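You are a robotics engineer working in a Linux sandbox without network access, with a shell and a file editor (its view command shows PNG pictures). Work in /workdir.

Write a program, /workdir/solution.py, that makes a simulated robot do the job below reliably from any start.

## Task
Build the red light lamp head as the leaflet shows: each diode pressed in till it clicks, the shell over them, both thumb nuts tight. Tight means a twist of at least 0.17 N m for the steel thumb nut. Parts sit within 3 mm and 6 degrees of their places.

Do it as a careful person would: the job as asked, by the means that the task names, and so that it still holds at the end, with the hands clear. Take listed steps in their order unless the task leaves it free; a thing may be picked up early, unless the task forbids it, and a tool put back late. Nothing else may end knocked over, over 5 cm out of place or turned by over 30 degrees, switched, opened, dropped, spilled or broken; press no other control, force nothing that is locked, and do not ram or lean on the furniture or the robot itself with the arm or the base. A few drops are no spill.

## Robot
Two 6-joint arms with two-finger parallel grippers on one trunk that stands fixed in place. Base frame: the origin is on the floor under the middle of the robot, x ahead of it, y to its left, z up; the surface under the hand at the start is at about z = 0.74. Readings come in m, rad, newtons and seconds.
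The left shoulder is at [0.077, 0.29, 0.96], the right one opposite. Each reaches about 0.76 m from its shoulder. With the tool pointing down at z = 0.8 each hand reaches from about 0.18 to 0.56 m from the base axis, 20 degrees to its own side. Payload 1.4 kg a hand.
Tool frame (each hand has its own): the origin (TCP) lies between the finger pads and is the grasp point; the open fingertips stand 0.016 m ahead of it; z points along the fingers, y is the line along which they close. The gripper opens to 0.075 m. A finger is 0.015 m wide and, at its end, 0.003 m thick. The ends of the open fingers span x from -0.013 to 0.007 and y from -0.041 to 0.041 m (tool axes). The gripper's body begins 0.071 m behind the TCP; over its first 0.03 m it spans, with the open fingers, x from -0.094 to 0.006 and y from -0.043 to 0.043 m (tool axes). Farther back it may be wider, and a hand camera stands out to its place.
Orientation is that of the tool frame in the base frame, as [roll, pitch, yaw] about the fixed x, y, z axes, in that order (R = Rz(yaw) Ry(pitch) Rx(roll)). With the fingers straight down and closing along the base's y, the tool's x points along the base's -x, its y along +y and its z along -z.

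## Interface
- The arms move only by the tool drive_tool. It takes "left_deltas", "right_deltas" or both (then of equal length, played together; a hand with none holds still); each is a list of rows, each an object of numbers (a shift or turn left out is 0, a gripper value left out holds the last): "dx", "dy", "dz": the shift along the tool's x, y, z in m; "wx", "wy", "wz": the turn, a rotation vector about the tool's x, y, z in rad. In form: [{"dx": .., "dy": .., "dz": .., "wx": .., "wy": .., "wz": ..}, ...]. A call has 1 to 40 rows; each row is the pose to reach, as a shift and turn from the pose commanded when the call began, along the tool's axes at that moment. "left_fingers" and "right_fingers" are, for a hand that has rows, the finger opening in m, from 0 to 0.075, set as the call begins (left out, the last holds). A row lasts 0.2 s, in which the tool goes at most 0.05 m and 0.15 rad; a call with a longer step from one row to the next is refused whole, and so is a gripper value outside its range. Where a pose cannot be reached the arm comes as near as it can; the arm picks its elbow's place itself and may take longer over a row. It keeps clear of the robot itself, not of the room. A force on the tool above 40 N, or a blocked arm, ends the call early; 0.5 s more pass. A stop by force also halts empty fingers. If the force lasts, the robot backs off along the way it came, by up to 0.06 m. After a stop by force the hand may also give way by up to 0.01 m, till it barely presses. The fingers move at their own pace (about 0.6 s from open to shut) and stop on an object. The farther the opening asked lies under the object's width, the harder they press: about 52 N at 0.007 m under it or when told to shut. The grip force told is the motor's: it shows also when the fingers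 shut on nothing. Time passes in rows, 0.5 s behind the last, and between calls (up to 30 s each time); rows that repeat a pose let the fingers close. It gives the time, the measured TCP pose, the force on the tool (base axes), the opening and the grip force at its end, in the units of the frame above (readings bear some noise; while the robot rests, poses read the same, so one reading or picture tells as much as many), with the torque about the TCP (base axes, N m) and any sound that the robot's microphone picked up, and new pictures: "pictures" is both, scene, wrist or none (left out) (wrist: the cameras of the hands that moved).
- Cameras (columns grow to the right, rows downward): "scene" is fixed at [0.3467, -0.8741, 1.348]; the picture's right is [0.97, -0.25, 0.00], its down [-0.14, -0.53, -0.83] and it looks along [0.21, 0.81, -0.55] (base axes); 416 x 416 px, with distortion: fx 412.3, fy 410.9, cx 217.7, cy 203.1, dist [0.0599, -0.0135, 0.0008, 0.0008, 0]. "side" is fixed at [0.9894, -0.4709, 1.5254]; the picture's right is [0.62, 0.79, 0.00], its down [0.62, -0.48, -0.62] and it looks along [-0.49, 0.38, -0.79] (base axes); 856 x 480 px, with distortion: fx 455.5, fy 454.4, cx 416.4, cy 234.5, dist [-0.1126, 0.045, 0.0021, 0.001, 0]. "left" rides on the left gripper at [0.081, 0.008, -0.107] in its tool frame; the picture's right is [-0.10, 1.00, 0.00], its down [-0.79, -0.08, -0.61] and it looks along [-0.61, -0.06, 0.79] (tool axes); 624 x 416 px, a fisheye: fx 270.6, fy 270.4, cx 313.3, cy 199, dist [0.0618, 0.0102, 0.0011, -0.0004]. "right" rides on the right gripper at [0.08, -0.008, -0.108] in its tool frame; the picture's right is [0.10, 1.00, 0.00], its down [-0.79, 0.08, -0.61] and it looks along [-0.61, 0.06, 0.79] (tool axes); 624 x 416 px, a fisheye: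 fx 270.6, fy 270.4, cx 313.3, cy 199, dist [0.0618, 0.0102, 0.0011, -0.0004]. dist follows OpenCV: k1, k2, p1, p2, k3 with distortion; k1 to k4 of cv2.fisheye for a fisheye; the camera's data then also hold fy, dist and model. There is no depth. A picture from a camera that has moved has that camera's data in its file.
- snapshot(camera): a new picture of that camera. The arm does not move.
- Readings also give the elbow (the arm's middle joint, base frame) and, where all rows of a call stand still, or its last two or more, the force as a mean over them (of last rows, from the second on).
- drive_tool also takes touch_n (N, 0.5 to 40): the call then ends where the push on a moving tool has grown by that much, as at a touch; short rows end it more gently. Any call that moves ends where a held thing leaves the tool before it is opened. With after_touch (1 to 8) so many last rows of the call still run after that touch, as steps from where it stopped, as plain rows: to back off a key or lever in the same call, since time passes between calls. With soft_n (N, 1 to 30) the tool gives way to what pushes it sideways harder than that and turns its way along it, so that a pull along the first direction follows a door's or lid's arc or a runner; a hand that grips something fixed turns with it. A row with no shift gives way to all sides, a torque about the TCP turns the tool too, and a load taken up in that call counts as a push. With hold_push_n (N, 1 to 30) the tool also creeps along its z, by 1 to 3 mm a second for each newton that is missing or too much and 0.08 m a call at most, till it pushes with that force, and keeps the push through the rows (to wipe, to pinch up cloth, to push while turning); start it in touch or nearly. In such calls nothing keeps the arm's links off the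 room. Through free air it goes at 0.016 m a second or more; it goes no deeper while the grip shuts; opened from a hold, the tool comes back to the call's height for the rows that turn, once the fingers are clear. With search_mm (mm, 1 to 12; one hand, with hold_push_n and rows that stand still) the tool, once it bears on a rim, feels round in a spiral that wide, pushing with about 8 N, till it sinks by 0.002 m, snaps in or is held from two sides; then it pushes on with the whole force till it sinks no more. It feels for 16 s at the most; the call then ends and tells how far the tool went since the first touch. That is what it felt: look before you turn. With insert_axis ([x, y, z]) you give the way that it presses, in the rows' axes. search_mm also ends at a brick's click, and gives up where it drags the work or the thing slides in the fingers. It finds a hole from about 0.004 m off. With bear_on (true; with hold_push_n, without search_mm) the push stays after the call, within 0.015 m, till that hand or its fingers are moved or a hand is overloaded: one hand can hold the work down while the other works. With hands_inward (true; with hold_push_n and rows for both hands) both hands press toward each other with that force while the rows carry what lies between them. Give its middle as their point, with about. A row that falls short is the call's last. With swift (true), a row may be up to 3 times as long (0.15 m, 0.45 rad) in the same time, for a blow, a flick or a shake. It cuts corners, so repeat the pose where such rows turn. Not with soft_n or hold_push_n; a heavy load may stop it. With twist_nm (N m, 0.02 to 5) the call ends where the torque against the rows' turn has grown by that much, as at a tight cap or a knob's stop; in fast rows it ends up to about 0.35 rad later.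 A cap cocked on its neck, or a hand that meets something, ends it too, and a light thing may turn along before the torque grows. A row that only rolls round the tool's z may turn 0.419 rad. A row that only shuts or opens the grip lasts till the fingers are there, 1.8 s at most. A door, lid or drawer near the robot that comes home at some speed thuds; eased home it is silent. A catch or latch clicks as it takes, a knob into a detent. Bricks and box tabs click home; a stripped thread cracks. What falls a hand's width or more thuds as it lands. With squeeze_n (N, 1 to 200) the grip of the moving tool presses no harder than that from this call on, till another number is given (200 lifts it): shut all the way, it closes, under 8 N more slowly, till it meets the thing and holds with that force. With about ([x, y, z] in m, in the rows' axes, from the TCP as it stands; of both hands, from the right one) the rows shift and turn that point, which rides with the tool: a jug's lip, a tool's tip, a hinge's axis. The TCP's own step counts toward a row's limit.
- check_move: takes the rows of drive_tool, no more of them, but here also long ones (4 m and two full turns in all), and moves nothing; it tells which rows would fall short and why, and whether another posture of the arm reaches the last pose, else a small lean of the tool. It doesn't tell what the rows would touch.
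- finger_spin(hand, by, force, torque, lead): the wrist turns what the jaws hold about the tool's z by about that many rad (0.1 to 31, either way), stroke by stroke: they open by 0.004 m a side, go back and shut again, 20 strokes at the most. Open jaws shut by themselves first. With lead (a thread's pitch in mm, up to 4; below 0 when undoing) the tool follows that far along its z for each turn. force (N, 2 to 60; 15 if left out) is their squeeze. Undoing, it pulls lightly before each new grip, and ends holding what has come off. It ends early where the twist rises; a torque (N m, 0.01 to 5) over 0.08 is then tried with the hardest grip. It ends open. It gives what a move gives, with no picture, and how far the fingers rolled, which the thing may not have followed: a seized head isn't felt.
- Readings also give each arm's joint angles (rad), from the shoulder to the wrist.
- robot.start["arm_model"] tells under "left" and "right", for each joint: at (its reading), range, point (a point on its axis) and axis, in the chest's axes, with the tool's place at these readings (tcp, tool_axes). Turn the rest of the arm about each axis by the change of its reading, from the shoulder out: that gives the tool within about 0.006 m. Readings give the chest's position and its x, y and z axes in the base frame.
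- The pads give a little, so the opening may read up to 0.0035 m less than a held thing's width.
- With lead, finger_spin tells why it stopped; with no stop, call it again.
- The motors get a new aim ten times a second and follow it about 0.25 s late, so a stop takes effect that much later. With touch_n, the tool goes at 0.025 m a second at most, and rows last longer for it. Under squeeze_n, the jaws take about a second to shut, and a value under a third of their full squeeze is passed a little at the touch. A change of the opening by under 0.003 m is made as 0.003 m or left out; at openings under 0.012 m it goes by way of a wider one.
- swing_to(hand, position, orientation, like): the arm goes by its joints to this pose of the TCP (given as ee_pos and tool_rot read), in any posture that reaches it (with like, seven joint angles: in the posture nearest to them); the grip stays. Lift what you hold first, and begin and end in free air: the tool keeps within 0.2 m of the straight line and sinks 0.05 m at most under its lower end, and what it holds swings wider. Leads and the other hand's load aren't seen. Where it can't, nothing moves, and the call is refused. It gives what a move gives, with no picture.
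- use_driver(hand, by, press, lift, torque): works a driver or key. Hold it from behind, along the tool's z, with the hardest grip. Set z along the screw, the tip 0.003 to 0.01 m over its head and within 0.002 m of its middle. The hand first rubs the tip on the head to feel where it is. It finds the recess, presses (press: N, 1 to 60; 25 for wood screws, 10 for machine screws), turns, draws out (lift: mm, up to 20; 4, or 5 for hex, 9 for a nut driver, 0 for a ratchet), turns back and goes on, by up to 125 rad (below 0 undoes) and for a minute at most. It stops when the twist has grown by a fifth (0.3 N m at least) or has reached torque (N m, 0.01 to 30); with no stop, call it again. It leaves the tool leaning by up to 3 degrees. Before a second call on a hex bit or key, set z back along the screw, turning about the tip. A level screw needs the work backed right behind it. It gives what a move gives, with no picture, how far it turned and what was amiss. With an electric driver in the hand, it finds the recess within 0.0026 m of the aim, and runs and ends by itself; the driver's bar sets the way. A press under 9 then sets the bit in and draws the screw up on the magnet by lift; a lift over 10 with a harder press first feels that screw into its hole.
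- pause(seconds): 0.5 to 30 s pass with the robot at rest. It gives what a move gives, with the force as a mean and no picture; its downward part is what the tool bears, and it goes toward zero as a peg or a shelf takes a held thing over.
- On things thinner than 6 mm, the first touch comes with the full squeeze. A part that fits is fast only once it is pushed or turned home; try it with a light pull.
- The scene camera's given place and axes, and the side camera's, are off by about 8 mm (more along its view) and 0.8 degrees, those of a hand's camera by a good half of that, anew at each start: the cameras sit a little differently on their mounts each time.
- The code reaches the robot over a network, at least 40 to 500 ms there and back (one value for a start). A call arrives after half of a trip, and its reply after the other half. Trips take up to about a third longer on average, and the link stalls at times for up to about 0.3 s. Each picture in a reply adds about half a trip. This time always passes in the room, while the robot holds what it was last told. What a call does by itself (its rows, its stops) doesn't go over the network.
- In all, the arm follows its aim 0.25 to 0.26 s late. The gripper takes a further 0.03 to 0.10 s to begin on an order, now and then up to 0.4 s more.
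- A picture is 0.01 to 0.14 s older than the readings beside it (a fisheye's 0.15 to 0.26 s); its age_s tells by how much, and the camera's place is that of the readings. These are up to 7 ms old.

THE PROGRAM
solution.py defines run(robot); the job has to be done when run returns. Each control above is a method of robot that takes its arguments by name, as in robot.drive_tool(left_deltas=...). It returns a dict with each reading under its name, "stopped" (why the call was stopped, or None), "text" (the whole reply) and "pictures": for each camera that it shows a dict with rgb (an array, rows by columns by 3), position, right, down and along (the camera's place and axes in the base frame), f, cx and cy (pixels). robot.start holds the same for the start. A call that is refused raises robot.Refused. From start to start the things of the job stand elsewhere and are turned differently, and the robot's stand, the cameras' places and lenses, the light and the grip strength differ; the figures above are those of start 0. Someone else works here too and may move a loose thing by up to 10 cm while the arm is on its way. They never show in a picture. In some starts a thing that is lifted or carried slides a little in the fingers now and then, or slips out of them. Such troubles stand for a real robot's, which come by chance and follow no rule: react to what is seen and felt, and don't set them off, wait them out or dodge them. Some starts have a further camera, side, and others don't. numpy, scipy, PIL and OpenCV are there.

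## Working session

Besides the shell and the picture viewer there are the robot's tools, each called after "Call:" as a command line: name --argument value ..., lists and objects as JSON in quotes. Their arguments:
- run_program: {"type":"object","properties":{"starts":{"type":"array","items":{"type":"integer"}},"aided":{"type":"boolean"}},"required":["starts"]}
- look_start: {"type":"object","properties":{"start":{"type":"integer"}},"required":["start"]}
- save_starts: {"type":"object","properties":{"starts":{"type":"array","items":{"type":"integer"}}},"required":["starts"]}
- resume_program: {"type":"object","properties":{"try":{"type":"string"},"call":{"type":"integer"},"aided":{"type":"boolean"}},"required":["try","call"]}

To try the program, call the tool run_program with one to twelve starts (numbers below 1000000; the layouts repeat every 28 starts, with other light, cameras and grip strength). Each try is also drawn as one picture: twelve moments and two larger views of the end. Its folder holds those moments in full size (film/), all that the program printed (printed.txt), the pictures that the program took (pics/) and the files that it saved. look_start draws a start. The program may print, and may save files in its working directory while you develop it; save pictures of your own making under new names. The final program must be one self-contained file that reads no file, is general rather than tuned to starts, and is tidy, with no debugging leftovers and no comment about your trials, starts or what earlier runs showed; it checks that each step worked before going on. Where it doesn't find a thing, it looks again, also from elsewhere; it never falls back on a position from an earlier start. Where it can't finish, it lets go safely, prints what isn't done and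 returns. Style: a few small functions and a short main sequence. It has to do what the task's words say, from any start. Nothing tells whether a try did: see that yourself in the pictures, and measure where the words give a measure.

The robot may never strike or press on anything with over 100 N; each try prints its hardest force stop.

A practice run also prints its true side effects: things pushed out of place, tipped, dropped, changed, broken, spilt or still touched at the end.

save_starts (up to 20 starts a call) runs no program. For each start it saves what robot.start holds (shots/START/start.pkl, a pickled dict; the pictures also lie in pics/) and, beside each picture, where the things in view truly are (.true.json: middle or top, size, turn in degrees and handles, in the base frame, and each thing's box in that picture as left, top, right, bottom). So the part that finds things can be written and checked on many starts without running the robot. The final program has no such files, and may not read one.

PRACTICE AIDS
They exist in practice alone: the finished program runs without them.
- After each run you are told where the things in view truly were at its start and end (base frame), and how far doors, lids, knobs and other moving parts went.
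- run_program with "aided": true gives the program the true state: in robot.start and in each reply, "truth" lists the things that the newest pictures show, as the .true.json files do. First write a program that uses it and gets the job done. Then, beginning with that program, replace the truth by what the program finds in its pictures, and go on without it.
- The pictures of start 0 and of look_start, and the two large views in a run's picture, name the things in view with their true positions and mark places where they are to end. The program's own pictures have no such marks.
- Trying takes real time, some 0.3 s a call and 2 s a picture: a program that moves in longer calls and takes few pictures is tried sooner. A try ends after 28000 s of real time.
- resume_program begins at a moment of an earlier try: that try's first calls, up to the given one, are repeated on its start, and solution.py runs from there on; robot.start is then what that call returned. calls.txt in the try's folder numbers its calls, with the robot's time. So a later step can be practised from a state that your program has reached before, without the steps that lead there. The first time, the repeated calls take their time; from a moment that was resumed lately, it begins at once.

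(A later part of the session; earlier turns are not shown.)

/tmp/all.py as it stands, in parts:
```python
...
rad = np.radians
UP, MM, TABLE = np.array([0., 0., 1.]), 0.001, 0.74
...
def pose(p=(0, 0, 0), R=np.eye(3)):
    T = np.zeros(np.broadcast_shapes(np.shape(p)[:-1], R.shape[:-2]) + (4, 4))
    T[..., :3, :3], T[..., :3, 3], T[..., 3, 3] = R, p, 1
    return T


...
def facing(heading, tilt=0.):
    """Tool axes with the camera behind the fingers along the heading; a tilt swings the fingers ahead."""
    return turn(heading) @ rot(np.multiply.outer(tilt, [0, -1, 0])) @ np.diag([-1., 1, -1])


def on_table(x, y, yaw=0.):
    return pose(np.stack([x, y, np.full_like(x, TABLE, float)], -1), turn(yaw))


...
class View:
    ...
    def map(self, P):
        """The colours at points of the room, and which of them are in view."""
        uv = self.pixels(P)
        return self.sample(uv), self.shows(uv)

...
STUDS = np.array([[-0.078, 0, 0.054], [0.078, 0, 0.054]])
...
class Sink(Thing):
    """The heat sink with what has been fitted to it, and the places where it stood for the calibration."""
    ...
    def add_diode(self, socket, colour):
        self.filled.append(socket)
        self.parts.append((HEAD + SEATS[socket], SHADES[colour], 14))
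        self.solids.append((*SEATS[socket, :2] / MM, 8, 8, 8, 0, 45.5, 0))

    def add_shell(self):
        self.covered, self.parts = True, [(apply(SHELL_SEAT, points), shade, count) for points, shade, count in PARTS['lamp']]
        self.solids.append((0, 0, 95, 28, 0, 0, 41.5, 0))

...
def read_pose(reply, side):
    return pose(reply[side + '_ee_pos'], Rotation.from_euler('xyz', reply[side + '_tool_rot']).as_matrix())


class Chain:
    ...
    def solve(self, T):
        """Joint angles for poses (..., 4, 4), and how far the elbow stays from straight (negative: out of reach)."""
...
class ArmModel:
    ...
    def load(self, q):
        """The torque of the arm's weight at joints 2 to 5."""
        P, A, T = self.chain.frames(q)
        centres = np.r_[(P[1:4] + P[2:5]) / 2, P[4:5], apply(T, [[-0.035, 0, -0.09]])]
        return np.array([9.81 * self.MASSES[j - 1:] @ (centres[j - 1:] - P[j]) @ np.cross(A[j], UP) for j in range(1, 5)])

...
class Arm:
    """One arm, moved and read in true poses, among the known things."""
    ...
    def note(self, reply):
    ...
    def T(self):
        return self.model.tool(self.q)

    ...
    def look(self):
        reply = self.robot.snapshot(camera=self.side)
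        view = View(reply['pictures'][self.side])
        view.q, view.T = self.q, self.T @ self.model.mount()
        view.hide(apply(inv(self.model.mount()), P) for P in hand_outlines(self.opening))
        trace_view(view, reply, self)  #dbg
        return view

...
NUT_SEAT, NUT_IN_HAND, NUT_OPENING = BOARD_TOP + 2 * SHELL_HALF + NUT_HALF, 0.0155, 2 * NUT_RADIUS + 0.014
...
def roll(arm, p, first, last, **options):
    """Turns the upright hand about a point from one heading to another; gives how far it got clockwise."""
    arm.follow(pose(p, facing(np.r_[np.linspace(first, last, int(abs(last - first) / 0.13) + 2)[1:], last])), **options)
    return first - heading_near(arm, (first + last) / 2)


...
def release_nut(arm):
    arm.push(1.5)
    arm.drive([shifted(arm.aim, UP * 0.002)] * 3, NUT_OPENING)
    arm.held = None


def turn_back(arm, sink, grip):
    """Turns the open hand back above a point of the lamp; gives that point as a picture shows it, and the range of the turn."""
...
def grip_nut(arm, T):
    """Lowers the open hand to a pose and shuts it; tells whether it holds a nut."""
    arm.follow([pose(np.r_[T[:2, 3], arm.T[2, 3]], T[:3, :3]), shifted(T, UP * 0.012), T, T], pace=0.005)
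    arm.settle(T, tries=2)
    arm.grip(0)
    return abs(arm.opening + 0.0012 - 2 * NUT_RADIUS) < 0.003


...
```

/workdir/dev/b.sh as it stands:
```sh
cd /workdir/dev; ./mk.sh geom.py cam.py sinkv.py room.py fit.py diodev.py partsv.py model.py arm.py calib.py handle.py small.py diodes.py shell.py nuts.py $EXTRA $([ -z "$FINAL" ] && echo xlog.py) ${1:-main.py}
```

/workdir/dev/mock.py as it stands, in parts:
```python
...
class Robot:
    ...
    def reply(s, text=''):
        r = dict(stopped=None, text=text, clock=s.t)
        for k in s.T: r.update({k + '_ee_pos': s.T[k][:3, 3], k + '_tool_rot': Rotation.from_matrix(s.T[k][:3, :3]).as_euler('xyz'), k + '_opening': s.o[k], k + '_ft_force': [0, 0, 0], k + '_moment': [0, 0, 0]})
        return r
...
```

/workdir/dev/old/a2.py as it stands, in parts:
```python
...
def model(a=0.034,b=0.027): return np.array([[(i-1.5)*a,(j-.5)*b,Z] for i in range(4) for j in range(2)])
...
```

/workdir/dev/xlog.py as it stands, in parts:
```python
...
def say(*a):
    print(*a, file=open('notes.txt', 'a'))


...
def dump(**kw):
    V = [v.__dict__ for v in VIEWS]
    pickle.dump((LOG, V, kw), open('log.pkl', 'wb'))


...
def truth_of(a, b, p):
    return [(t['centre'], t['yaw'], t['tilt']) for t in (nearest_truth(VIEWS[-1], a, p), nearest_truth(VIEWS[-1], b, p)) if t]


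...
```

```bash
cd /workdir && for s in 1 2; do echo == $s; grep -n "DONE\|survey\|cal t\|bench\|not found\|no plan\|LOST\|no click\|poked\|no sink\|tight way\|bad grip\|no lamp\|not seen\|not there\|force" runs/032_start$s/notes.txt | cut -c1-170; done; echo; awk '/DONE shell/{f=1} f' runs/032_start2/notes.txt | grep "step\|regrip\|DONE" | cut -c1-190 | sed -n '10,60p'
```

```text
== 1
1:cal t=4 [(79, 0, 0, 0.0), (328, 9, 9, 0.79)] [ 529.6 -132.4] -31.23886721564757
6:survey t=74 [('r', 485, -1, 758, 0.91), ('r', 626, 76, 761, 0.98), ('b', 628, 29, 759, 1.01), ('b', 579, 104, 760, 0.89), ('r', 588, -1, 750, 0.99), ('b', 521, 106, 759
9:bench [298.5 -40.7 740. ] 60.14284736245822 0.5165010551196477
10:cal t=137 [(374, 5, 5, 0.85), (281, 9, 9, 0.84)] [291.  -40.4] 60.78633554507334
16:survey t=235 [('b', 619, 31, 757, 0.99), ('r', 450, 106, 755, 0.84), ('r', 618, 78, 759, 0.9), ('b', 512, 108, 756, 0.89), ('r', 578, -2, 749, 0.97), ('r', 478, -2, 74
28:DONE 0 real 348
43:DONE 3 real 470
57:DONE 4 real 585
60:   [t=557.4 d7] ['stopped in row 2 (left hand): the force on the tool passed its limit at 40 N (the readings are from after the stop)']
73:DONE 7 real 707
90:DONE 1 real 822
91:   not found [512.1 108.3 755.8]
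105:DONE 2 real 960
117:DONE 5 real 1042
123:survey t=995 [('r', 303, -25, 787, 0.55), ('b', 183, 18, 747, 0.58)]
124:   not found [182.6  17.5 747.3]
130:survey t=1069 [('b', 512, 110, 753, 0.86)]
131:   not found [512.1 110.  753.1]
137:survey t=1155 [('b', 511, 110, 755, 0.77)]
149:DONE 6 real 1338
150:bench [292.5 -40.7 740. ] 60.65422990400169 0.49904888350528437
161:DONE shell real 1448
162:bench [292.3 -39.7 740. ] 60.66097562372786 0.49904888350528437
187:   no lamp 0.13
190:   no lamp 0.12
250:   no lamp 0.12
253:   no lamp 0.13
315:   no lamp 0.11
316:   sink not seen 0.08
318:DONE nut real 3102
319:bench [323.  -58.5 740. ] 38.16024268004291 0.49904888350528437
363:DONE nut real 3580
== 2
1:cal t=47 [(212, 9, 7, 0.79), (331, 9, 8, 0.73)] [471.1 -46.6] -8.447876379287447
7:survey t=110 [('r', 505, 206, 756, 0.96), ('b', 571, 128, 758, 0.96), ('r', 571, 174, 757, 1.01), ('r', 507, 99, 756, 0.9), ('r', 558, 231, 761, 0.94), ('r', 560, 243, 
10:bench [301.5 -17.3 740. ] 59.90373219278325 0.5944272486165973
11:cal t=169 [(408, 5, 5, 0.85), (295, 5, 5, 1.05)] [302.7 -18. ] 59.805116503362086
17:survey t=235 [('r', 572, 173, 757, 0.99), ('r', 560, 240, 748, 1.03), ('r', 505, 203, 755, 0.91), ('b', 571, 126, 757, 1.0), ('b', 401, 140, 755, 0.83), ('r', 507, 96,
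29:DONE 0 real 335
41:DONE 3 real 420
53:DONE 4 real 495
67:DONE 7 real 603
84:DONE 1 real 718
96:DONE 2 real 803
109:DONE 5 real 879
112:   not there
115:   not there
129:DONE 6 real 1010
130:bench [302.9 -17.7 740. ] 59.572626488944046 0.4519785017787396
143:DONE shell real 1102
144:bench [301.8 -17.2 740. ] 59.820913214325245 0.4519785017787396
289:DONE nut real 2661
290:bench [313.4 -33.1 740. ] 43.035888875104675 0.4519785017787396
309:   no lamp 0.33
360:DONE nut real 3337

   regrip t=1215 match 0.55 yaw 59.7 [262.2 -85.1 807. ] [([0.298, -0.018, 0.767], -120.0, 0), ([0.259, -0.085, 0.789], -67.0, 0)]
   regrip t=1230 match 0.63 yaw 59.8 [262.2 -85.  806.4] [([0.298, -0.018, 0.767], -120.0, 0), ([0.259, -0.085, 0.789], -153.0, 0)]
   step 0.29 turned 30.3 along 0.4 match 0.57 [-0.4 -1.5 -2.8] [-1.4  1.  25.3] Mz -0.02 open 23.5 [([0.298, -0.018, 0.767], -120.0, 0), ([0.259, -0.085, 0.789], -168.0, 0)]
   step 0.29 turned 30.6 along 0.4 match 0.58 [-1.8 -2.6 -4. ] [-0.3  1.6 25. ] Mz 0.04 open 23.5 [([0.298, -0.018, 0.767], -120.0, 0), ([0.259, -0.085, 0.789], 176.0, 0)]
   step 0.30 turned 30.9 along 0.1 match 0.51 [-1.7 -1.7 -3.7] [ 0.5  1.6 25.5] Mz -0.01 open 23.5 [([0.298, -0.018, 0.767], -120.0, 0), ([0.259, -0.085, 0.789], 159.0, 0)]
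   step 0.29 turned 31.2 along 0.2 match 0.58 [-2.1 -0.6 -4.1] [ 1.   0.5 26.9] Mz -0.02 open 23.5 [([0.298, -0.018, 0.767], -120.0, 0), ([0.259, -0.085, 0.789], 143.0, 0)]
   step 0.30 turned 31.5 along 0.1 match 0.52 [-2.5  0.4 -4.1] [ 1.3 -1.1 25.5] Mz 0.03 open 23.5 [([0.298, -0.018, 0.767], -120.0, 0), ([0.259, -0.085, 0.789], 126.0, 0)]
   step 0.29 turned 31.8 along 0.1 match 0.44 [-2.8  0.8 -4.4] [ 2.3 -1.  26.9] Mz -0.02 open 23.5 [([0.298, -0.018, 0.767], -120.0, 0), ([0.259, -0.085, 0.789], 110.0, 0)]
   regrip t=1255 match 0.59 yaw 59.7 [262.3 -85.2 806.6] [([0.298, -0.018, 0.767], -120.0, 0), ([0.259, -0.085, 0.789], 110.0, 0)]
   step 0.30 turned 32.0 along 0.4 match 0.55 [-1.4 -2.  -3.7] [-3.5  4.2 26.2] Mz -0.03 open 22.7 [([0.298, -0.018, 0.767], -120.0, 0), ([0.259, -0.085, 0.789], 96.0, 0)]
   step 0.29 turned 32.3 along 0.3 match 0.59 [-1.  -1.2 -3.6] [-1.1  2.7 24. ] Mz -0.01 open 22.7 [([0.298, -0.018, 0.767], -120.0, 0), ([0.259, -0.085, 0.789], 80.0, 0)]
   step 0.30 turned 32.6 along 0.1 match 0.56 [-1.3 -0.6 -4. ] [-0.9  0.9 27.1] Mz 0.02 open 22.7 [([0.298, -0.018, 0.767], -120.0, 0), ([0.259, -0.085, 0.789], 63.0, 0)]
   step 0.29 turned 32.9 along 0.4 match 0.59 [-1.5 -0.5 -4. ] [ 1.3  0.7 27.7] Mz 0.02 open 22.7 [([0.298, -0.018, 0.767], -120.0, 0), ([0.259, -0.085, 0.789], 46.0, 0)]
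   step 0.30 turned 33.2 along 0.2 match 0.56 [-2.2 -0.2 -4.4] [ 0.4 -0.8 26.8] Mz 0.03 open 22.7 [([0.298, -0.018, 0.767], -120.0, 0), ([0.259, -0.085, 0.789], 29.0, 0)]
   step 0.30 turned 33.5 along 0.2 match 0.46 [-2.4 -0.3 -4.7] [ 1.7 -1.1 27.8] Mz 0.06 open 22.7 [([0.298, -0.018, 0.767], -120.0, 0), ([0.259, -0.085, 0.788], 11.0, 0)]
   regrip t=1279 match 0.59 yaw 59.7 [261.9 -84.9 805.9] [([0.298, -0.018, 0.767], -120.0, 0), ([0.259, -0.085, 0.789], 11.0, 0)]
   step 0.29 turned 33.8 along 0.3 match 0.61 [-0.2 -1.2 -2.7] [-3.1  2.9 25.3] Mz -0.02 open 22.7 [([0.298, -0.018, 0.767], -120.0, 0), ([0.259, -0.085, 0.788], -10.0, 0)]
   step 0.30 turned 34.1 along 0.2 match 0.60 [-0.7 -1.4 -3.2] [-0.6  2.5 27.9] Mz 0.01 open 22.7 [([0.298, -0.018, 0.767], -120.0, 0), ([0.259, -0.085, 0.788], -28.0, 0)]
   step 0.29 turned 34.4 along 0.0 match 0.56 [-1.2 -1.2 -3.4] [ 0.2  0.2 28. ] Mz 0.02 open 22.7 [([0.298, -0.018, 0.767], -120.0, 0), ([0.259, -0.085, 0.788], -45.0, 0)]
   step 0.30 turned 34.7 along 0.2 match 0.62 [-1.9 -0.5 -3.4] [ 2.  -0.3 26.6] Mz 0.01 open 22.7 [([0.298, -0.018, 0.767], -120.0, 0), ([0.259, -0.085, 0.788], -62.0, 0)]
   step 0.30 turned 35.0 along 0.0 match 0.54 [-2.8 -0.6 -4. ] [ 2.2 -0.1 27.2] Mz 0.05 open 22.7 [([0.298, -0.018, 0.767], -120.0, 0), ([0.259, -0.085, 0.788], -79.0, 0)]
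   step 0.30 turned 35.3 along 0.0 match 0.47 [-2.2  0.4 -3.8] [ 3.5 -0.7 25.8] Mz 0.04 open 22.7 [([0.298, -0.018, 0.767], -120.0, 0), ([0.259, -0.085, 0.788], -96.0, 0)]
   regrip t=1303 match 0.57 yaw 59.4 [262.1 -85.  805.8] [([0.298, -0.018, 0.767], -120.0, 0), ([0.259, -0.085, 0.788], -97.0, 0)]
   step 0.29 turned 35.6 along 0.0 match 0.48 [-0.8 -1.9 -3.8] [-2.5  2.9 25.9] Mz 0.03 open 23.0 [([0.298, -0.018, 0.767], -120.0, 0), ([0.259, -0.085, 0.788], -119.0, 0)]
   regrip t=1317 match 0.60 yaw 59.6 [262.1 -85.2 805.6] [([0.298, -0.018, 0.767], -120.0, 0), ([0.259, -0.085, 0.788], -119.0, 0)]
   step 0.29 turned 35.9 along -0.0 match 0.41 [-1.  -0.7 -3.3] [-2.9  4.1 26. ] Mz 0.04 open 23.8 [([0.298, -0.018, 0.767], -120.0, 0), ([0.259, -0.085, 0.788], -135.0, 0)]
   regrip t=1331 match 0.59 yaw 59.6 [261.9 -85.2 805.6] [([0.298, -0.018, 0.767], -120.0, 0), ([0.259, -0.085, 0.788], -135.0, 0)]
   step 0.30 turned 36.2 along 1.0 match 0.55 [-0.8 -1.3 -4.1] [-1.7  2.1 25.7] Mz 0.06 open 23.0 [([0.298, -0.018, 0.767], -120.0, 0), ([0.259, -0.086, 0.788], -154.0, 0)]
   step 0.29 turned 36.5 along 0.6 match 0.58 [-1.  -1.  -4.2] [-0.7  0.6 25.7] Mz 0.03 open 23.0 [([0.298, -0.018, 0.767], -120.0, 0), ([0.259, -0.086, 0.788], -172.0, 0)]
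   step 0.30 turned 36.8 along 0.6 match 0.48 [-1.6 -1.1 -4.7] [-0.3  1.6 25.8] Mz 0.04 open 23.0 [([0.298, -0.018, 0.767], -120.0, 0), ([0.259, -0.086, 0.788], 171.0, 0)]
   regrip t=1349 match 0.65 yaw 59.4 [262.  -85.3 805.6] [([0.298, -0.018, 0.767], -120.0, 0), ([0.259, -0.086, 0.788], 171.0, 0)]
   step 0.29 turned 37.1 along 0.4 match 0.62 [-1.3 -1.2 -2.3] [-2.7  3.3 25.3] Mz 0.00 open 23.8 [([0.298, -0.018, 0.767], -120.0, 0), ([0.258, -0.086, 0.788], 155.0, 0)]
   step 0.30 turned 37.4 along 0.3 match 0.63 [-1.  -0.8 -2.6] [-2.2  2.4 27.8] Mz 0.01 open 23.5 [([0.298, -0.018, 0.767], -120.0, 0), ([0.258, -0.086, 0.788], 138.0, 0)]
   step 0.30 turned 37.7 along 0.0 match 0.52 [-0.9 -0.7 -3.8] [ 0.8  1.9 24.3] Mz -0.02 open 23.2 [([0.298, -0.018, 0.767], -120.0, 0), ([0.258, -0.086, 0.788], 127.0, 0)]
   step 0.28 turned 37.9 along 0.5 match 0.59 [-1.2 -0.8 -5.4] [ 0.9  1.3 24.7] Mz 0.17 open 23.0 [([0.298, -0.018, 0.767], -120.0, 0), ([0.258, -0.086, 0.788], 118.0, 0)]
   step 0.27 turned 38.2 along 0.5 match 0.51 [-1.2 -0.6 -6.2] [ 1.8 -0.4 26.3] Mz 0.33 open 23.0 [([0.298, -0.018, 0.767], -120.0, 0), ([0.258, -0.086, 0.788], 105.0, 0)]
   step 0.28 turned 38.5 along 1.0 match 0.48 [-1.6  0.2 -7.5] [ 2.4 -1.8 26.1] Mz 0.42 open 23.2 [([0.298, -0.018, 0.767], -120.0, 0), ([0.258, -0.086, 0.788], 94.0, 0)]
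   step 0.33 turned 38.8 along 1.0 match 0.37 [-2.   0.9 -9.4] [ 2.7 -3.8 28.2] Mz 0.04 open 23.8 [([0.298, -0.018, 0.767], -120.0, 0), ([0.258, -0.086, 0.788], 82.0, 0)]
   regrip t=1375 match 0.63 yaw 59.4 [261.1 -85.2 805.1] [([0.298, -0.018, 0.767], -121.0, 0), ([0.258, -0.086, 0.788], 82.0, 0)]
   step 0.28 turned 39.1 along 0.0 match 0.37 [-0.1 -1.1 -5. ] [-0.7  3.2 21.7] Mz 0.16 open 23.5 [([0.298, -0.018, 0.767], -121.0, 0), ([0.258, -0.086, 0.788], 82.0, 0)]
   regrip t=1388 match 0.59 yaw 59.3 [261.4 -85.4 805. ] [([0.298, -0.018, 0.767], -121.0, 0), ([0.258, -0.086, 0.788], 82.0, 0)]
   step 0.27 turned 39.4 along 0.6 match 0.55 [-0.5 -1.2 -5.3] [-2.1  2.1 23.9] Mz 0.21 open 23.8 [([0.298, -0.019, 0.767], -121.0, 0), ([0.258, -0.086, 0.788], 81.0, 0)]
   step 0.32 turned 39.7 along 0.6 match 0.52 [-0.7 -0.6 -8.2] [-1.5  1.5 22.8] Mz 0.09 open 23.0 [([0.298, -0.019, 0.767], -121.0, 0), ([0.258, -0.086, 0.788], 79.0, 0)]
   step 0.29 turned 40.0 along 0.6 match 0.47 [-1.5 -1.2 -8.7] [ 1.   1.9 25.5] Mz 0.14 open 22.7 [([0.298, -0.019, 0.767], -121.0, 0), ([0.258, -0.086, 0.788], 63.0, 0)]
   regrip t=1407 match 0.62 yaw 59.1 [261.  -85.4 805.3] [([0.298, -0.019, 0.767], -121.0, 0), ([0.258, -0.086, 0.788], 63.0, 0)]
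   step 0.26 turned 40.2 along -0.0 match 0.39 [-0.5 -0.6 -4.6] [-2.   2.  23.2] Mz 0.22 open 23.0 [([0.298, -0.019, 0.767], -121.0, 0), ([0.257, -0.086, 0.788], 63.0, 0)]
   regrip t=1421 match 0.63 yaw 58.8 [260.7 -85.9 805.1] [([0.298, -0.019, 0.767], -121.0, 0), ([0.257, -0.086, 0.788], 63.0, 0)]
   step 0.26 turned 40.5 along 0.1 match 0.60 [-0.3 -0.3 -4.3] [-2.4  1.8 23.4] Mz 0.21 open 23.0 [([0.298, -0.019, 0.767], -121.0, 0), ([0.257, -0.086, 0.788], 63.0, 0)]
   step 0.29 turned 40.8 along 0.4 match 0.50 [-0.3 -1.1 -7.5] [-1.2  2.5 23.6] Mz 0.31 open 23.8 [([0.298, -0.019, 0.767], -121.0, 0), ([0.257, -0.086, 0.788], 62.0, 0)]
   step 0.31 turned 41.1 along 0.4 match 0.46 [-1.9 -1.3 -9.1] [ 0.5  1.4 25. ] Mz 0.16 open 23.8 [([0.298, -0.019, 0.767], -121.0, 0), ([0.257, -0.086, 0.788], 49.0, 0)]
   regrip t=1438 match 0.63 yaw 58.9 [260.6 -85.2 805.2] [([0.298, -0.019, 0.767], -121.0, 0), ([0.257, -0.086, 0.788], 49.0, 0)]
```

```bash
cd /workdir && grep -h "heard" runs/032_start*/notes.txt | grep -o "heard: [a-z ,]*" | sort | uniq -c; cat > dev/a20.py <<'EOF'
import re,sys,glob
import numpy as np
for run in sys.argv[1:]:
    print('==',run); out=[]; last=None; tot=0; n=0
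    for l in open('/workdir/runs/%s/notes.txt'%run):
        if 'DONE nut' in l or 'dropped' in l:
            if out: print(' '.join(out[:int(46)]),'... n=%d last %s'%(len(out),out[-1])); 
            out=[]; last=None; tot=0
        m=re.search(r'step \S+ turned (\S+) along (\S+) .*?\[ *\S+ +\S+ +(\S+) *\].*Mz (\S+) open (\S+) \[\(\[.*?\], (\S+), \d+\), \(\[.*?\], (\S+), \d+\)',l)
        if m:
            t,al,z,mz,op,sy,ny=map(float,m.groups()); rel=ny-sy
            if last is not None: tot+=(last-rel+180)%360-180
            last=rel
            if t>35.5: out.append('%.1f:%d:%.2f%s'%(t,tot,mz,'/a%.0f'%al if al>1.5 else ''))
        elif 'regrip' in l and out: out[-1]+='|'
    if out: print(' '.join(out[:46]),'... n=%d last %s'%(len(out),out[-1]))
EOF
python3 dev/a20.py 032_start1 032_start2 032_start4 032_start5
```

```text
     32 heard: snap
== 032_start1
35.6:302:0.03 35.9:321:0.05 36.2:338:0.05 36.5:355:0.06 36.8:373:0.00 37.1:390:0.02| 37.4:409:0.06 37.7:425:0.20 37.9:441:0.38 38.2:449:0.36 38.6:449:-0.01 38.9:464:0.13| 39.1:465:0.28 39.4:465:0.27 39.7:479:0.17| 40.0:480:0.23 40.3:479:0.33 40.6:495:0.20 40.9:512:0.21 41.2:528:0.22 41.5:544:0.28 41.8:560:0.35| 42.0:561:0.02 42.3:561:0.48 42.6:575:0.37| 42.8:576:0.52| 43.1:576:0.52| 43.3:575:0.46| 43.5:575:0.54| 43.8:576:0.52| 44.0:576:0.48| 44.2:576:0.58 44.6:576:0.14 44.9:582:0.23| 45.1:582:0.38 45.4:582:0.29 45.7:597:0.24 46.0:613:0.25 46.3:627:0.25| 46.6:627:0.02| 46.9:628:0.14| 47.2:628:0.08| 47.4:627:0.18 47.7:628:0.58 48.0:643:0.36| 48.2:643:0.53 ... n=70 last 55.1:683:0.42|
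== 032_start2
35.6:311:0.03| 35.9:327:0.04| 36.2:346:0.06 36.5:364:0.03 36.8:381:0.04| 37.1:397:0.00 37.4:414:0.01 37.7:425:-0.02 37.9:434:0.17 38.2:447:0.33 38.5:458:0.42 38.8:470:0.04| 39.1:469:0.16| 39.4:470:0.21 39.7:472:0.09 40.0:488:0.14| 40.2:488:0.22| 40.5:488:0.21 40.8:489:0.31 41.1:502:0.16| 41.4:502:0.18 41.7:502:0.40| 41.9:505:0.22| 42.2:505:0.22| 42.5:505:0.22| 42.8:504:0.21| 43.0:504:0.18| 43.3:505:0.24 43.6:505:0.29 43.9:520:0.20| 44.1:520:0.43 44.5:520:0.21 44.8:533:0.29| 45.0:533:0.02| 45.3:534:0.12| 45.6:534:0.07| 45.9:534:0.07 46.2:538:0.22 46.5:555:0.27| 46.7:555:0.54 47.0:555:0.12 47.3:560:0.30| 47.6:560:0.27 47.9:560:0.29 48.2:562:0.24| 48.4:561:0.25| ... n=62 last 52.9:628:0.58|
35.6:314:0.03 35.9:332:0.06 36.2:349:0.03 36.5:367:0.05 36.8:384:0.07 37.1:401:-0.01 37.4:417:0.05 37.7:433:0.20| 37.9:443:0.36 38.2:452:0.40 38.5:460:0.26 38.8:462:0.27 39.1:477:0.32/a2 39.4:492:0.45/a2 39.7:509:0.43/a2 40.0:525:0.46/a2 40.3:539:0.47/a3 40.6:552:0.50/a6| ... n=18 last 40.6:552:0.50/a6|
== 032_start4
35.7:307:0.02| 36.0:324:0.01 36.3:341:0.00 36.6:357:0.04| 36.9:375:0.04 37.2:393:0.05 37.5:410:0.07| 37.7:420:0.02 38.0:432:0.26 38.3:445:0.46| 38.6:446:0.50 38.9:447:0.26 39.2:454:0.11| 39.5:454:0.19 39.7:454:0.37| 40.0:454:0.19 40.3:455:0.36| 40.6:455:0.11 40.8:455:0.40| 41.1:456:0.07 41.4:457:0.44| 41.7:456:-0.01 42.0:462:0.26 42.3:480:0.14| 42.5:480:0.55 42.8:481:0.15 43.1:488:0.14| 43.4:489:0.19 43.7:491:0.21| 44.0:491:0.10 44.3:494:0.21 44.6:511:0.18| 44.8:512:0.40 45.2:512:0.17| 45.4:512:0.41 45.7:513:0.09| 46.0:512:0.40 46.3:512:0.11 46.6:521:0.39| 46.9:521:0.37 47.2:523:0.20 47.5:541:0.17| 47.7:541:0.34 48.0:541:0.26| 48.3:541:0.25 48.6:541:0.25 ... n=127 last 71.6:646:0.16
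== 032_start5
35.7:325:0.01 36.0:343:0.07| 36.3:361:0.02 36.6:379:0.02| 36.9:397:0.10 37.2:414:0.07| 37.5:430:0.27 37.8:445:0.52| 38.0:445:0.23 38.3:446:0.47| 38.6:447:0.21 38.9:447:0.34| 39.1:448:0.24 39.4:448:0.35| 39.7:449:0.28 40.0:449:0.23| 40.3:450:0.21 40.6:451:0.12| 40.9:451:0.37 41.2:453:0.10| 41.4:453:0.40 41.8:453:0.03| 42.0:454:0.37 42.4:457:0.04| 42.6:457:0.45 42.9:458:0.03| 43.2:458:0.48 43.5:458:0.06| 43.8:458:0.48 44.1:461:0.10| 44.3:461:0.55 44.7:462:0.26| 44.9:462:0.49 45.2:463:0.35| 45.5:463:0.49 45.8:463:0.29| 46.0:464:0.50 46.3:464:0.32| 46.6:465:0.44 46.9:465:0.27| 47.1:465:0.39 47.5:466:0.33| 47.7:466:0.36 48.0:466:0.35| 48.3:467:0.33 48.6:467:0.42| ... n=108 last 66.4:488:-0.03
```

```bash
cd /workdir/dev && head -30 xs0.py | cut -c1-220; echo; cat x4.py | cut -c1-200; grep -n "^ *[0-9]* .*13[45][0-9]\." ../runs/032_start2/calls.txt | head -5; sed -n '1,3p' ../runs/032_start2/calls.txt | cut -c1-200; ls ../runs/032_start2; du -sh ../runs
```

```text
def arms0(robot):
    import pickle
    st = pickle.load(open('/workdir/shots/0/start.pkl', 'rb'))
    out = []
    for side in ('left', 'right'):
        a = Arm.__new__(Arm)
        a.robot, a.side, a.model = robot, side, ArmModel(st, side)
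        a.model.x = pickle.load(open('/workdir/dev/x0.pkl', 'rb'))[side]; a.chain = a.model.chain; a.q = a.chain.solve(read_pose(robot.start, side))[0]
        a.note(robot.start); a.aim = a.read
        out.append(a)
    return out

def show(arm, tag):
    say(tag, 'T', arm.T[:3, 3], 'open', arm.opening, 'F', arm.force, 'M', arm.reply[arm.side + '_moment'], 'grip', arm.reply[arm.side + '_grip_force'])

def tr(view, name, near=None):
    t = [t for t in view.truth if name in t['name']]
    if near is not None: t.sort(key=lambda t: np.linalg.norm(np.array(t['centre'])[:2] - near[:2]))
    return t[0] if t else None

def run(robot):
    things = []
    left, right = Arm(robot, 'left', things), Arm(robot, 'right', things)
    left.other, right.other = right, left
    t = [t for t in robot.start['truth'] if t['name'] == 'diode tray'][0]
    S, arm, n = on_table(*t['centre'][:2], rad(t['yaw'])), left, 40000
    heading, tilt, roll = (np.random.uniform(-1, 1, (n, 3)) * [3.1, 0.9, 0.3]).T
    T = pose(np.random.uniform([0.24, -0.25, 0.83], [0.62, 0.4, 0.95], (n, 3)), facing(heading, tilt) @ rot(np.outer(roll, [1, 0, 0])))
    camera = T @ arm.model.nominal_mount
    hand, seen = apply(T, np.r_[BODY, [[0, 0, 0]]]), apply(inv(camera), apply(S, HOLDER))
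    good = (arm.model.room(T) > 0.08) & (hand[..., 2].min(1) > TABLE + 0.085) & (hand[..., 0].max(1) < 0.65) \
        & (norm(seen).max(1) < 0.32) & (abs(arm.model.lens.lens(seen) - [312, 105]) < [190, 80]).all((1, 2)) \
        & (unit(camera[:, :3, 3] - S[:3, 3])[:, 2] > 0.5)
    good[good] = clearance([], T[good], hand_points(OPEN)) > 0.025
    found, chosen = arm.chain.solve(T[good])[0], [arm.q]
    for _ in range(50):
        chosen.append(found[norm((found[:, None] - chosen) * [3, 2, 1.5, 1, 1, 0.6]).min(1).argmax()])
    for q in chosen[1:]:
        arm.travel(arm.chain.fk(q))
        arm.look()
        VIEWS[-1].joints = arm.reply['left_joint angles']
        VIEWS[-1].chest = arm.reply['chest position']
    dump(S=S)
769:769 1340.4 s drive_tool
770:770 1340.5 s snapshot
771:771 1342.0 s drive_tool
772:772 1342.0 s snapshot
773:773 1344.2 s drive_tool
1 3.0 s drive_tool
2 6.6 s drive_tool
3 6.7 s snapshot
calls.txt
film
film.png
log.pkl
notes.txt
pics
printed.txt
solution.py
4.5G	../runs
```

```bash
cd /workdir/dev && df -h /workdir | tail -1; sed -n '773,790p' ../runs/032_start2/calls.txt; python3 - <<'EOF'
import pickle, numpy as np
LOG,V,kw=pickle.load(open('/workdir/runs/032_start2/log.pkl','rb'))
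v=[v for v in V if v['side']=='right' and 1346<v['clock']<1351]
print([(x['clock'],x['opening']) for x in v])
l=[l for l in LOG if l['side']=='right' and l['clock']<=v[0]['clock']][-1]
st=pickle.load(open('/workdir/shots/2/start.pkl','rb'))
pickle.dump(dict(start=st,models=kw['models'],aim=l['aim'],q=l['q']),open('/workdir/dev/s2.pkl','wb'))
print(l['clock'], l['T'][:3,3], kw['kept']['shell']['sink'])
EOF
```

```text
/dev/vda        252G  6.1G   76G   8% /
773 1344.2 s drive_tool
774 1345.3 s drive_tool
775 1346.5 s drive_tool
776 1348.7 s drive_tool
777 1348.8 s snapshot
778 1350.7 s drive_tool
779 1351.5 s drive_tool
780 1352.2 s drive_tool
781 1353.6 s drive_tool
782 1355.6 s drive_tool
783 1357.0 s drive_tool
784 1357.1 s snapshot
785 1358.5 s drive_tool
786 1358.6 s snapshot
787 1360.0 s drive_tool
788 1360.1 s snapshot
789 1361.6 s drive_tool
790 1361.7 s snapshot
[(1348.7, 0.0389)]
1348.7 [ 0.26012706 -0.08679996  0.81853645] [[0.505029108462353, -0.8631023112040199, 0.0, 0.30395643173574377], [0.8631023112040199, 0.505029108462353, 0.0, -0.01793611876422053], [0.0, 0.0, 1.0, 0.74], [0.0, 0.0, 0.0, 1.0]]
```

```bash
cd /workdir/dev && cat > x5.py <<'EOF'
def restore(robot, name):
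    st = pickle.load(open('/workdir/dev/%s.pkl' % name, 'rb'))
    class R: start = st['start']
    sink = Sink(); things = [sink]
    left, right = Arm(R, 'left', things), Arm(R, 'right', things)
    left.other, right.other = right, left
    for a, x in zip((left, right), st['models']):
        a.robot, a.model.x, a.model.sightings = robot, x, [1]
        a.q = a.chain.solve(read_pose(robot.start, a.side))[0]; a.note(robot.start); a.aim = a.read
    return st, left, right, sink


def run(robot):
    robot.start = dict(robot.pause(seconds=0.5))
    st, left, arm, sink = restore(robot, 's2')
    left.parked, arm.aim, arm.q = True, st['aim'], st['q']
    sink.T = on_table(0.3035, -0.018, rad(59.4))
    for k in range(8): sink.add_diode(k, 'red')
    sink.add_shell()
    sink.turned = 37
    stud = STUDS[0]
    def state():
        arm.look()
        (_, sy, _), (_, ny, _) = truth_of('sink', 'nut', p)
        return sy, (ny - sy + 180) % 360 - 180
    for push, sense, most in ((4, 1, 16), (10, 1, 10), (18, 1, 10), (27, 1, 5), (10, 1, 5), (27, -1, 10)):
        p, first, last = turn_back(arm, sink, stud * [1, 1, 0] + UP * (NUT_SEAT + NUT_IN_HAND))
        if sense < 0:
            roll(arm, p + UP * 0.014, first, first - 1.8); first -= 1.8
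        grip_nut(arm, pose(p, facing(first)))
        arm.push(push)
        s0, r0 = state()
        say('push', push, 'sink', s0, 'rel', r0, 'Mz', arm.moment[2])
        for k in range(most):
            first -= roll(arm, np.r_[p[:2], arm.T[2, 3]], first, first - 0.15 * sense, hold_push_n=push)
            m, F = arm.moment[2], arm.force
            m2 = [arm.note(robot.pause(seconds=0.5))['right_moment'][2] for _ in range(2)]
            s, r = state()
            say('   ', k, 'sink', s, 'rel', r, 'Mz %.2f' % m, m2, F, 'z %.1f' % ((arm.T[2, 3] - p[2]) * 1e3), 'open %.1f' % (arm.opening * 1e3))
            if abs(s - s0) >= 6: break
        release_nut(arm)
    say(arm.reply['text'])
EOF
./b.sh x5.py
```

```text
built 1835
```

Call:
resume_program --try "032_start2" --call 777 --aided true

```text
start 2: the program ran to its end; ended at 1569 s after 220 calls; force stops 0; side effects: rl diode is still touched; rl diode is still touched; rl shell is still touched; picture: runs/033_start2/film.png
truly, at the start (base frame, m): lamp heat sink middle [0.468, -0.046, 0.767], turned 172.0 degrees; lamp shell middle [0.5, -0.242, 0.751], turned 0.0 degrees; red diode middle [0.498, 0.203, 0.756], turned -118.0 degrees; black diode middle [0.395, 0.14, 0.756], turned -48.0 degrees; black diode middle [0.44, 0.097, 0.752], turned -92.0 degrees; red diode middle [0.552, 0.24, 0.748], turned -170.0 degrees; red diode middle [0.501, 0.097, 0.756], turned -147.0 degrees; black diode middle [0.396, 0.19, 0.756], turned -83.0 degrees; black diode middle [0.564, 0.127, 0.759], turned -90.0 degrees; red diode middle [0.564, 0.173, 0.759], turned -90.0 degrees; steel thumb nut middle [0.534, -0.15, 0.747], turned 61.0 degrees; steel thumb nut middle [0.54, -0.316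, 0.751], turned -90.0 degrees; diode tray middle [0.495, 0.15, 0.746], turned -90.0 degrees; shell tray middle [0.5, -0.27, 0.746], turned -90.0 degrees
truly, at the end (base frame, m): lamp heat sink middle [0.329, -0.061, 0.767], turned -161.0 degrees; lamp shell middle [0.328, -0.061, 0.774], turned 19.0 degrees; red diode middle [0.309, -0.053, 0.773], turned -114.0 degrees; black diode middle [0.317, -0.079, 0.773], turned 14.0 degrees; black diode middle [0.278, -0.064, 0.773], turned -12.0 degrees; red diode middle [0.371, -0.032, 0.773], turned 44.0 degrees; red diode middle [0.286, -0.089, 0.773], turned 140.0 degrees; black diode middle [0.34, -0.042, 0.773], turned -122.0 degrees; black diode middle [0.38, -0.057, 0.773], turned -153.0 degrees; red diode middle [0.349, -0.068, 0.773], turned 162.0 degrees; steel thumb nut middle [0.255, -0.086, 0.788], turned 90.0 degrees; steel thumb nut middle [0.54, -0.316, 0.751], turned -90.0 degrees; shell tray middle [0.5, -0.27, 0.746], turned -90.0 degrees; diode tray middle [0.495, 0.15, 0.746], turned -90.0 degrees
```

```bash
cd /workdir; cut -c1-160 runs/033_start2/notes.txt
```

```text
push 4 sink -120.0 rel -69.0 Mz 0.0
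    0 sink -120.0 rel -77.0 Mz 0.02 [0.03, 0.02] [ 0.6 -0.7  3.8] z -0.6 open 23.8
    1 sink -120.0 rel -86.0 Mz -0.01 [0.06, 0.04] [-1.5 -1.3  3.7] z -0.7 open 23.8
    2 sink -120.0 rel -94.0 Mz 0.03 [0.04, 0.04] [-1.  -2.4  4.3] z -0.7 open 23.8
    3 sink -120.0 rel -102.0 Mz 0.03 [0.05, 0.08] [ 0.1 -1.1  5.2] z -0.7 open 23.8
    4 sink -120.0 rel -110.0 Mz 0.02 [0.06, 0.05] [-1.9 -0.9  5.7] z -0.8 open 23.8
    5 sink -120.0 rel -118.0 Mz 0.09 [0.1, 0.09] [-0.7 -1.8  3.7] z -0.8 open 23.8
    6 sink -120.0 rel -126.0 Mz 0.21 [0.2, 0.13] [-1.9 -1.   5.9] z -0.9 open 23.8
    7 sink -120.0 rel -130.0 Mz 0.21 [0.17, 0.15] [0.1 0.7 5.4] z -0.9 open 23.5
    8 sink -120.0 rel -130.0 Mz 0.08 [0.07, 0.02] [ 0.9 -0.4  4. ] z -1.0 open 23.0
    9 sink -120.0 rel -135.0 Mz 0.29 [0.28, 0.25] [-0.6  0.3  5.6] z -1.5 open 22.7
    10 sink -121.0 rel -141.0 Mz 0.38 [0.34, 0.25] [-0.4 -0.7  4.2] z -1.7 open 22.7
    11 sink -128.0 rel -143.0 Mz 0.29 [0.27, 0.24] [-0.2  1.4  6.8] z -1.5 open 22.7
   no lamp 0.10
push 10 sink -128.0 rel -143.0 Mz 0.07
    0 sink -128.0 rel -144.0 Mz 0.31 [0.25, 0.24] [-0.7  1.3  9.6] z -1.3 open 23.8
    1 sink -128.0 rel -144.0 Mz 0.11 [0.12, 0.14] [-1.5  2.  10.6] z -1.4 open 23.5
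    2 sink -128.0 rel -144.0 Mz 0.16 [0.17, 0.13] [-0.8  0.1 10. ] z -1.9 open 22.7
    3 sink -130.0 rel -146.0 Mz 0.30 [0.27, 0.25] [ 0.6  0.5 11.6] z -2.2 open 23.0
    4 sink -137.0 rel -147.0 Mz 0.28 [0.23, 0.23] [0.2 1.6 8.4] z -2.1 open 23.0
push 18 sink -137.0 rel -148.0 Mz -0.01
    0 sink -137.0 rel -149.0 Mz 0.48 [0.37, 0.35] [-2.7  1.9 15.9] z -1.0 open 23.0
    1 sink -141.0 rel -151.0 Mz 0.42 [0.36, 0.31] [ 0.3  2.3 18.2] z -1.5 open 23.0
    2 sink -148.0 rel -153.0 Mz 0.40 [0.32, 0.31] [ 0.6  1.2 15.7] z -1.7 open 23.0
push 27 sink -149.0 rel -152.0 Mz -0.07
    0 sink -149.0 rel -152.0 Mz 0.07 [0.04, 0.04] [-2.7  2.8 24. ] z -3.8 open 23.5
    1 sink -149.0 rel -152.0 Mz 0.18 [0.13, 0.18] [-2.3  1.7 22.6] z -5.6 open 23.0
    2 sink -149.0 rel -153.0 Mz 0.50 [0.42, 0.36] [-1.9  1.7 26. ] z -7.0 open 23.2
    3 sink -149.0 rel -161.0 Mz 0.05 [0.06, 0.07] [ 0.6  0.4 26.7] z -8.0 open 23.2
    4 sink -149.0 rel -170.0 Mz 0.13 [0.08, 0.12] [ 1.9  1.1 26.9] z -8.1 open 23.2
push 10 sink -149.0 rel -171.0 Mz 0.04
    0 sink -153.0 rel -172.0 Mz 0.30 [0.31, 0.25] [-0.2  1.   8.2] z -0.9 open 23.0
    1 sink -161.0 rel -172.0 Mz 0.33 [0.28, 0.26] [-1.1  0.  11. ] z -1.4 open 23.0
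push 27 sink -161.0 rel -172.0 Mz -0.04
    0 sink -161.0 rel -172.0 Mz -0.10 [-0.08, -0.1] [ 1.7 -1.1 24.8] z -4.0 open 23.5
    1 sink -161.0 rel -172.0 Mz 0.03 [0.05, 0.06] [ 1.5  0.8 23.9] z -6.0 open 23.0
    2 sink -161.0 rel -171.0 Mz -0.36 [-0.32, -0.29] [ 1.8  0.9 25.2] z -7.7 open 23.0
    3 sink -161.0 rel -162.0 Mz -0.12 [-0.1, -0.07] [ 0.7  2.1 26. ] z -8.1 open 23.0
    4 sink -161.0 rel -153.0 Mz -0.09 [-0.1, -0.05] [ 0.6  0.7 27.4] z -8.4 open 23.0
    5 sink -161.0 rel -144.0 Mz -0.11 [-0.06, -0.13] [-1.  -0.7 28.6] z -7.9 open 23.0
    6 sink -161.0 rel -136.0 Mz -0.11 [-0.11, -0.13] [ 0.5  1.6 26.5] z -8.0 open 23.0
    7 sink -161.0 rel -127.0 Mz -0.11 [-0.12, -0.12] [-1.7  1.2 26.9] z -7.8 open 23.0
    8 sink -161.0 rel -118.0 Mz -0.11 [-0.09, -0.1] [-0.4  1.3 28.2] z -8.1 open 23.0
    9 sink -161.0 rel -110.0 Mz -0.13 [-0.09, -0.09] [-2.1  1.3 26.8] z -7.8 open 23.0
clock: 1568.5
left_ee_pos: [0.2156, 0.4181, 0.9434]
left_tool_rot: [-3.08, -0.019, -3.11]
left_ft_force: [0.3, 0.2, 0.4]
left_mean force: [-0.1, 0.05, 0.12]
left_moment: [0.01, -0.01, -0.02]
left_opening: 0.0244
left_grip_force: 0.0
left_joint angles: [-0.569, -0.094, 0.0, 2.066, 1.218, 1.529, -0.539]
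left_elbow: [0.0561, 0.297, 1.2231]
right_ee_pos: [0.2563, -0.0733, 0.7994]
right_tool_rot: [-3.098, 0.042, -1.564]
right_ft_force: [0.4, 0.1, 2.0]
right_mean force: [-0.71, -0.12, 0.57]
right_moment: [-0.04, 0.02, -0.04]
right_opening: 0.0389
right_grip_force: 0.0
right_joint angles: [0.949, 0.412, 0.0, 2.091, 0.579, 1.583, -0.628]
right_elbow: [0.1329, -0.1979, 1.202]
right joints allow a turn about the tool's z of: [2.793, -0.524]
chest position: [0.0, -0.0001, 0.96]
chest axes: [[1.0, 0.0, 0.0], [0.0, 1.0, 0.0], [0.0, 0.0, 1.0]]
```

```bash
cd /workdir && sed -n '183,193p;247,256p;311,322p' runs/032_start1/notes.txt | cut -c1-200; echo; sed -n '57,64p;91,93p;118,140p' runs/032_start1/notes.txt | cut -c1-200
```

```text
   regrip t=1480 match 0.68 yaw 60.8 [ 255.1 -109.   807.4] [([0.288, -0.042, 0.767], 60.0, 0), ([0.249, -0.11, 0.791], -109.0, 0)]
   stroke to 15.7 [-1.   1.7 -1.4] [0.4 0.9 5.2] Mz 0.01
   regrip t=1503 match 0.67 yaw 61.0 [ 255.4 -109.   807. ] [([0.288, -0.042, 0.767], 60.0, 0), ([0.249, -0.11, 0.791], 71.0, 0)]
   stroke to 18.9 [-0.4  0.6 -1.1] [-1.  -1.4  6.2] Mz -0.04
   no lamp 0.13
   regrip t=1534 match 0.70 yaw 60.9 [ 256.3 -109.3  806.3] [([0.289, -0.043, 0.767], 60.0, 0), ([0.25, -0.11, 0.79], -109.0, 0)]
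   stroke to 22.0 [-1.   0.8 -0.6] [ 2.4 -0.5  4. ] Mz 0.02
   no lamp 0.12
   regrip t=1564 match 0.66 yaw 61.1 [ 256.1 -108.8  806.1] [([0.289, -0.042, 0.767], 61.0, 0), ([0.25, -0.11, 0.79], 70.0, 0)]
   stroke to 25.2 [-1.1  0.6 -0.8] [ 0.7 -0.3  4.5] Mz 0.09
   regrip t=1586 match 0.64 yaw 61.1 [ 256.1 -109.3  806.1] [([0.289, -0.042, 0.767], 61.0, 0), ([0.25, -0.11, 0.79], -110.0, 0)]
   step 0.30 turned 42.6 along 0.5 match 0.47 [-1.9 -1.9 -8.3] [ 0.7  2.6 25.7] Mz 0.37 open 23.7 [([0.29, -0.043, 0.767], 60.0, 0), ([0.251, -0.111, 0.788], 106.0, 0)]
   regrip t=1846 match 0.71 yaw 60.9 [ 256.9 -109.6  803.8] [([0.29, -0.043, 0.767], 60.0, 0), ([0.251, -0.111, 0.788], 105.0, 0)]
   step 0.23 turned 42.8 along -0.0 match 0.47 [-0.4 -0.7 -3. ] [-3.5  3.8 25.2] Mz 0.52 open 23.4 [([0.29, -0.043, 0.767], 60.0, 0), ([0.251, -0.111, 0.788], 105.0, 0)]
   no lamp 0.12
   regrip t=1871 match 0.66 yaw 60.2 [ 257.4 -109.5  804.1] [([0.291, -0.043, 0.767], 60.0, 0), ([0.252, -0.11, 0.788], 105.0, 0)]
   step 0.24 turned 43.1 along 0.0 match 0.47 [-0.4 -0.6 -3.4] [-2.8  4.1 23.7] Mz 0.52 open 23.4 [([0.291, -0.043, 0.767], 60.0, 0), ([0.252, -0.11, 0.788], 105.0, 0)]
   no lamp 0.13
   regrip t=1895 match 0.69 yaw 60.0 [ 257.9 -109.7  804. ] [([0.291, -0.043, 0.767], 59.0, 0), ([0.252, -0.11, 0.788], 105.0, 0)]
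   step 0.24 turned 43.3 along 0.0 match 0.42 [-0.8 -1.  -3.9] [-4.9  2.2 24.7] Mz 0.46 open 23.4 [([0.291, -0.043, 0.767], 59.0, 0), ([0.252, -0.11, 0.788], 105.0, 0)]
   regrip t=1912 match 0.68 yaw 59.9 [ 257.5 -109.4  804. ] [([0.292, -0.043, 0.767], 59.0, 0), ([0.252, -0.11, 0.788], 105.0, 0)]
   step 0.24 turned 54.2 along 0.6 match 0.68 [-0.4 -0.5 -3.9] [-3.8  3.1 24.3] Mz 0.46 open 22.9 [([0.298, -0.045, 0.767], 56.0, 0), ([0.255, -0.11, 0.788], -6.0, 0)]
   step 0.32 turned 54.5 along 0.6 match 0.55 [-0.5 -1.  -6.9] [-1.2  2.  24. ] Mz 0.22 open 23.7 [([0.298, -0.045, 0.767], 56.0, 0), ([0.255, -0.11, 0.788], -6.0, 0)]
   step 0.27 turned 54.8 along 0.7 match 0.53 [-1.5 -0.7 -8.5] [-0.8  2.4 27.1] Mz 0.53 open 22.6 [([0.298, -0.045, 0.767], 56.0, 0), ([0.254, -0.11, 0.787], -7.0, 0)]
   step 0.31 turned 55.1 along 0.7 match 0.12 [ 0.6  1.3 -8.6] [ 0.6  2.1 27. ] Mz 0.42 open 22.9 [([0.317, -0.059, 0.767], 38.0, 0), ([0.256, -0.108, 0.787], -24.0, 0)]
   no lamp 0.11
   sink not seen 0.08
   regrip t=2274 match 0.79 yaw 38.1 [ 261.7 -106.8  803.9] [([0.318, -0.06, 0.767], 38.0, 0), ([0.256, -0.108, 0.788], -25.0, 0)]
DONE nut real 3102
bench [323.  -58.5 740. ] 38.16024268004291 0.49904888350528437
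nut 0.54 0.97 [ 598.3 -413.8  751. ]
nut1 t=2288 v330 steel [ 598.3 -413.8  751. ] tilt 0 az 0 m 0.00 tries 0 ('true', [10.3, 2.2, 0.0], 0)
   plan right lean -25 at [-3.  0. 12.] w 0.0246 0.014 tilt -25 roll 0 cost 2.4 of 2.6

DONE 4 real 585
d7 t=552 v80 red [450.3 105.9 755.8] tilt 86 az -123 m 0.78 tries 1 ('true', [2.3, 3.9, 0.8], 89)
   plan left lean 44 at [-3.9  0.  15.7] w 0.016 0.014 tilt -42 roll 0 cost 3.1 of 4.2
   [t=557.4 d7] ['stopped in row 2 (left hand): the force on the tool passed its limit at 40 N (the readings are from after the stop)']
   take: seen shift [-0.1  1.9  0.1] miss [ 13.6  -0.4 -15.8  -0.1  -0.3   0.4] F [ 0.9 -0.1  0.2]
d7 t=579 v84 red [450.5 106.2 755.6] tilt 88 az -121 m 0.78 tries 2 ('true', [2.5, 4.2, 0.6], 89)
   plan left lean -40 at [ 4.1  0.  17.3] w 0.016 0.014 tilt 48 roll -0 cost 4.5 of 5.6
   take: seen shift [-0.9  0.7  0.1] miss [-0.3  0.2  0.4  0.   0.2 -0.1] F [-0.2 -0.4  1.1]
   not found [512.1 108.3 755.8]
d2 t=780 v108 black [572.2 109.9 757.6] tilt 34 az -91 m 0.80 tries 0 ('true', [3.2, 6.9, 1.6], 35)
   plan left lean 44 at [-0.9  0.  14.2] w 0.016 0.014 tilt 11 roll 8 cost 2.6 of 3.0
tray 0.94 0.72 [547.7  55.8]
dish 0.88 0.82 [ 555.1 -367.8]
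shell 0.77 [ 556.1 -340.7  750.5] [-0.2  0.4 57. ]
nut 0.50 0.65 [ 517.1 -416.7  751. ]
nut 0.42 0.60 [ 597.2 -414.7  751. ]
survey t=995 [('r', 303, -25, 787, 0.55), ('b', 183, 18, 747, 0.58)]
   not found [182.6  17.5 747.3]
tray 0.93 0.65 [546.1  55.6]
dish 0.87 0.82 [ 555.9 -369.1]
shell 0.83 [ 555.8 -341.8  751.1] [-0.3  0.1 57. ]
nut 0.54 0.82 [ 597.  -415.5  751. ]
nut 0.53 0.87 [ 516.8 -416.8  751. ]
survey t=1069 [('b', 512, 110, 753, 0.86)]
   not found [512.1 110.  753.1]
tray 0.94 0.64 [546.2  55.1]
dish 0.86 0.84 [ 555.8 -369.2]
shell 0.83 [ 555.9 -342.2  750.5] [-0.3  0.  57. ]
nut 0.55 0.94 [ 517.3 -415.9  751. ]
nut 0.53 0.95 [ 597.7 -414.4  751. ]
survey t=1155 [('b', 511, 110, 755, 0.77)]
d6 t=1179 v167 black [511.3 109.9 754.7] tilt 34 az 92 m 0.57 tries 0 ('true', [3.3, 4.9, -0.3], 38)
   plan left lean 0 at [ 0.  0. 18.] w 0.016 0.014 tilt -34 roll 1 cost 1.1 of 1.8
   take: seen shift [-0.5 -0.5 -0. ] miss [ 0.  -0.3 -0.1  0.1  0.   0.2] F [-0.8  0.4  1.5]
```

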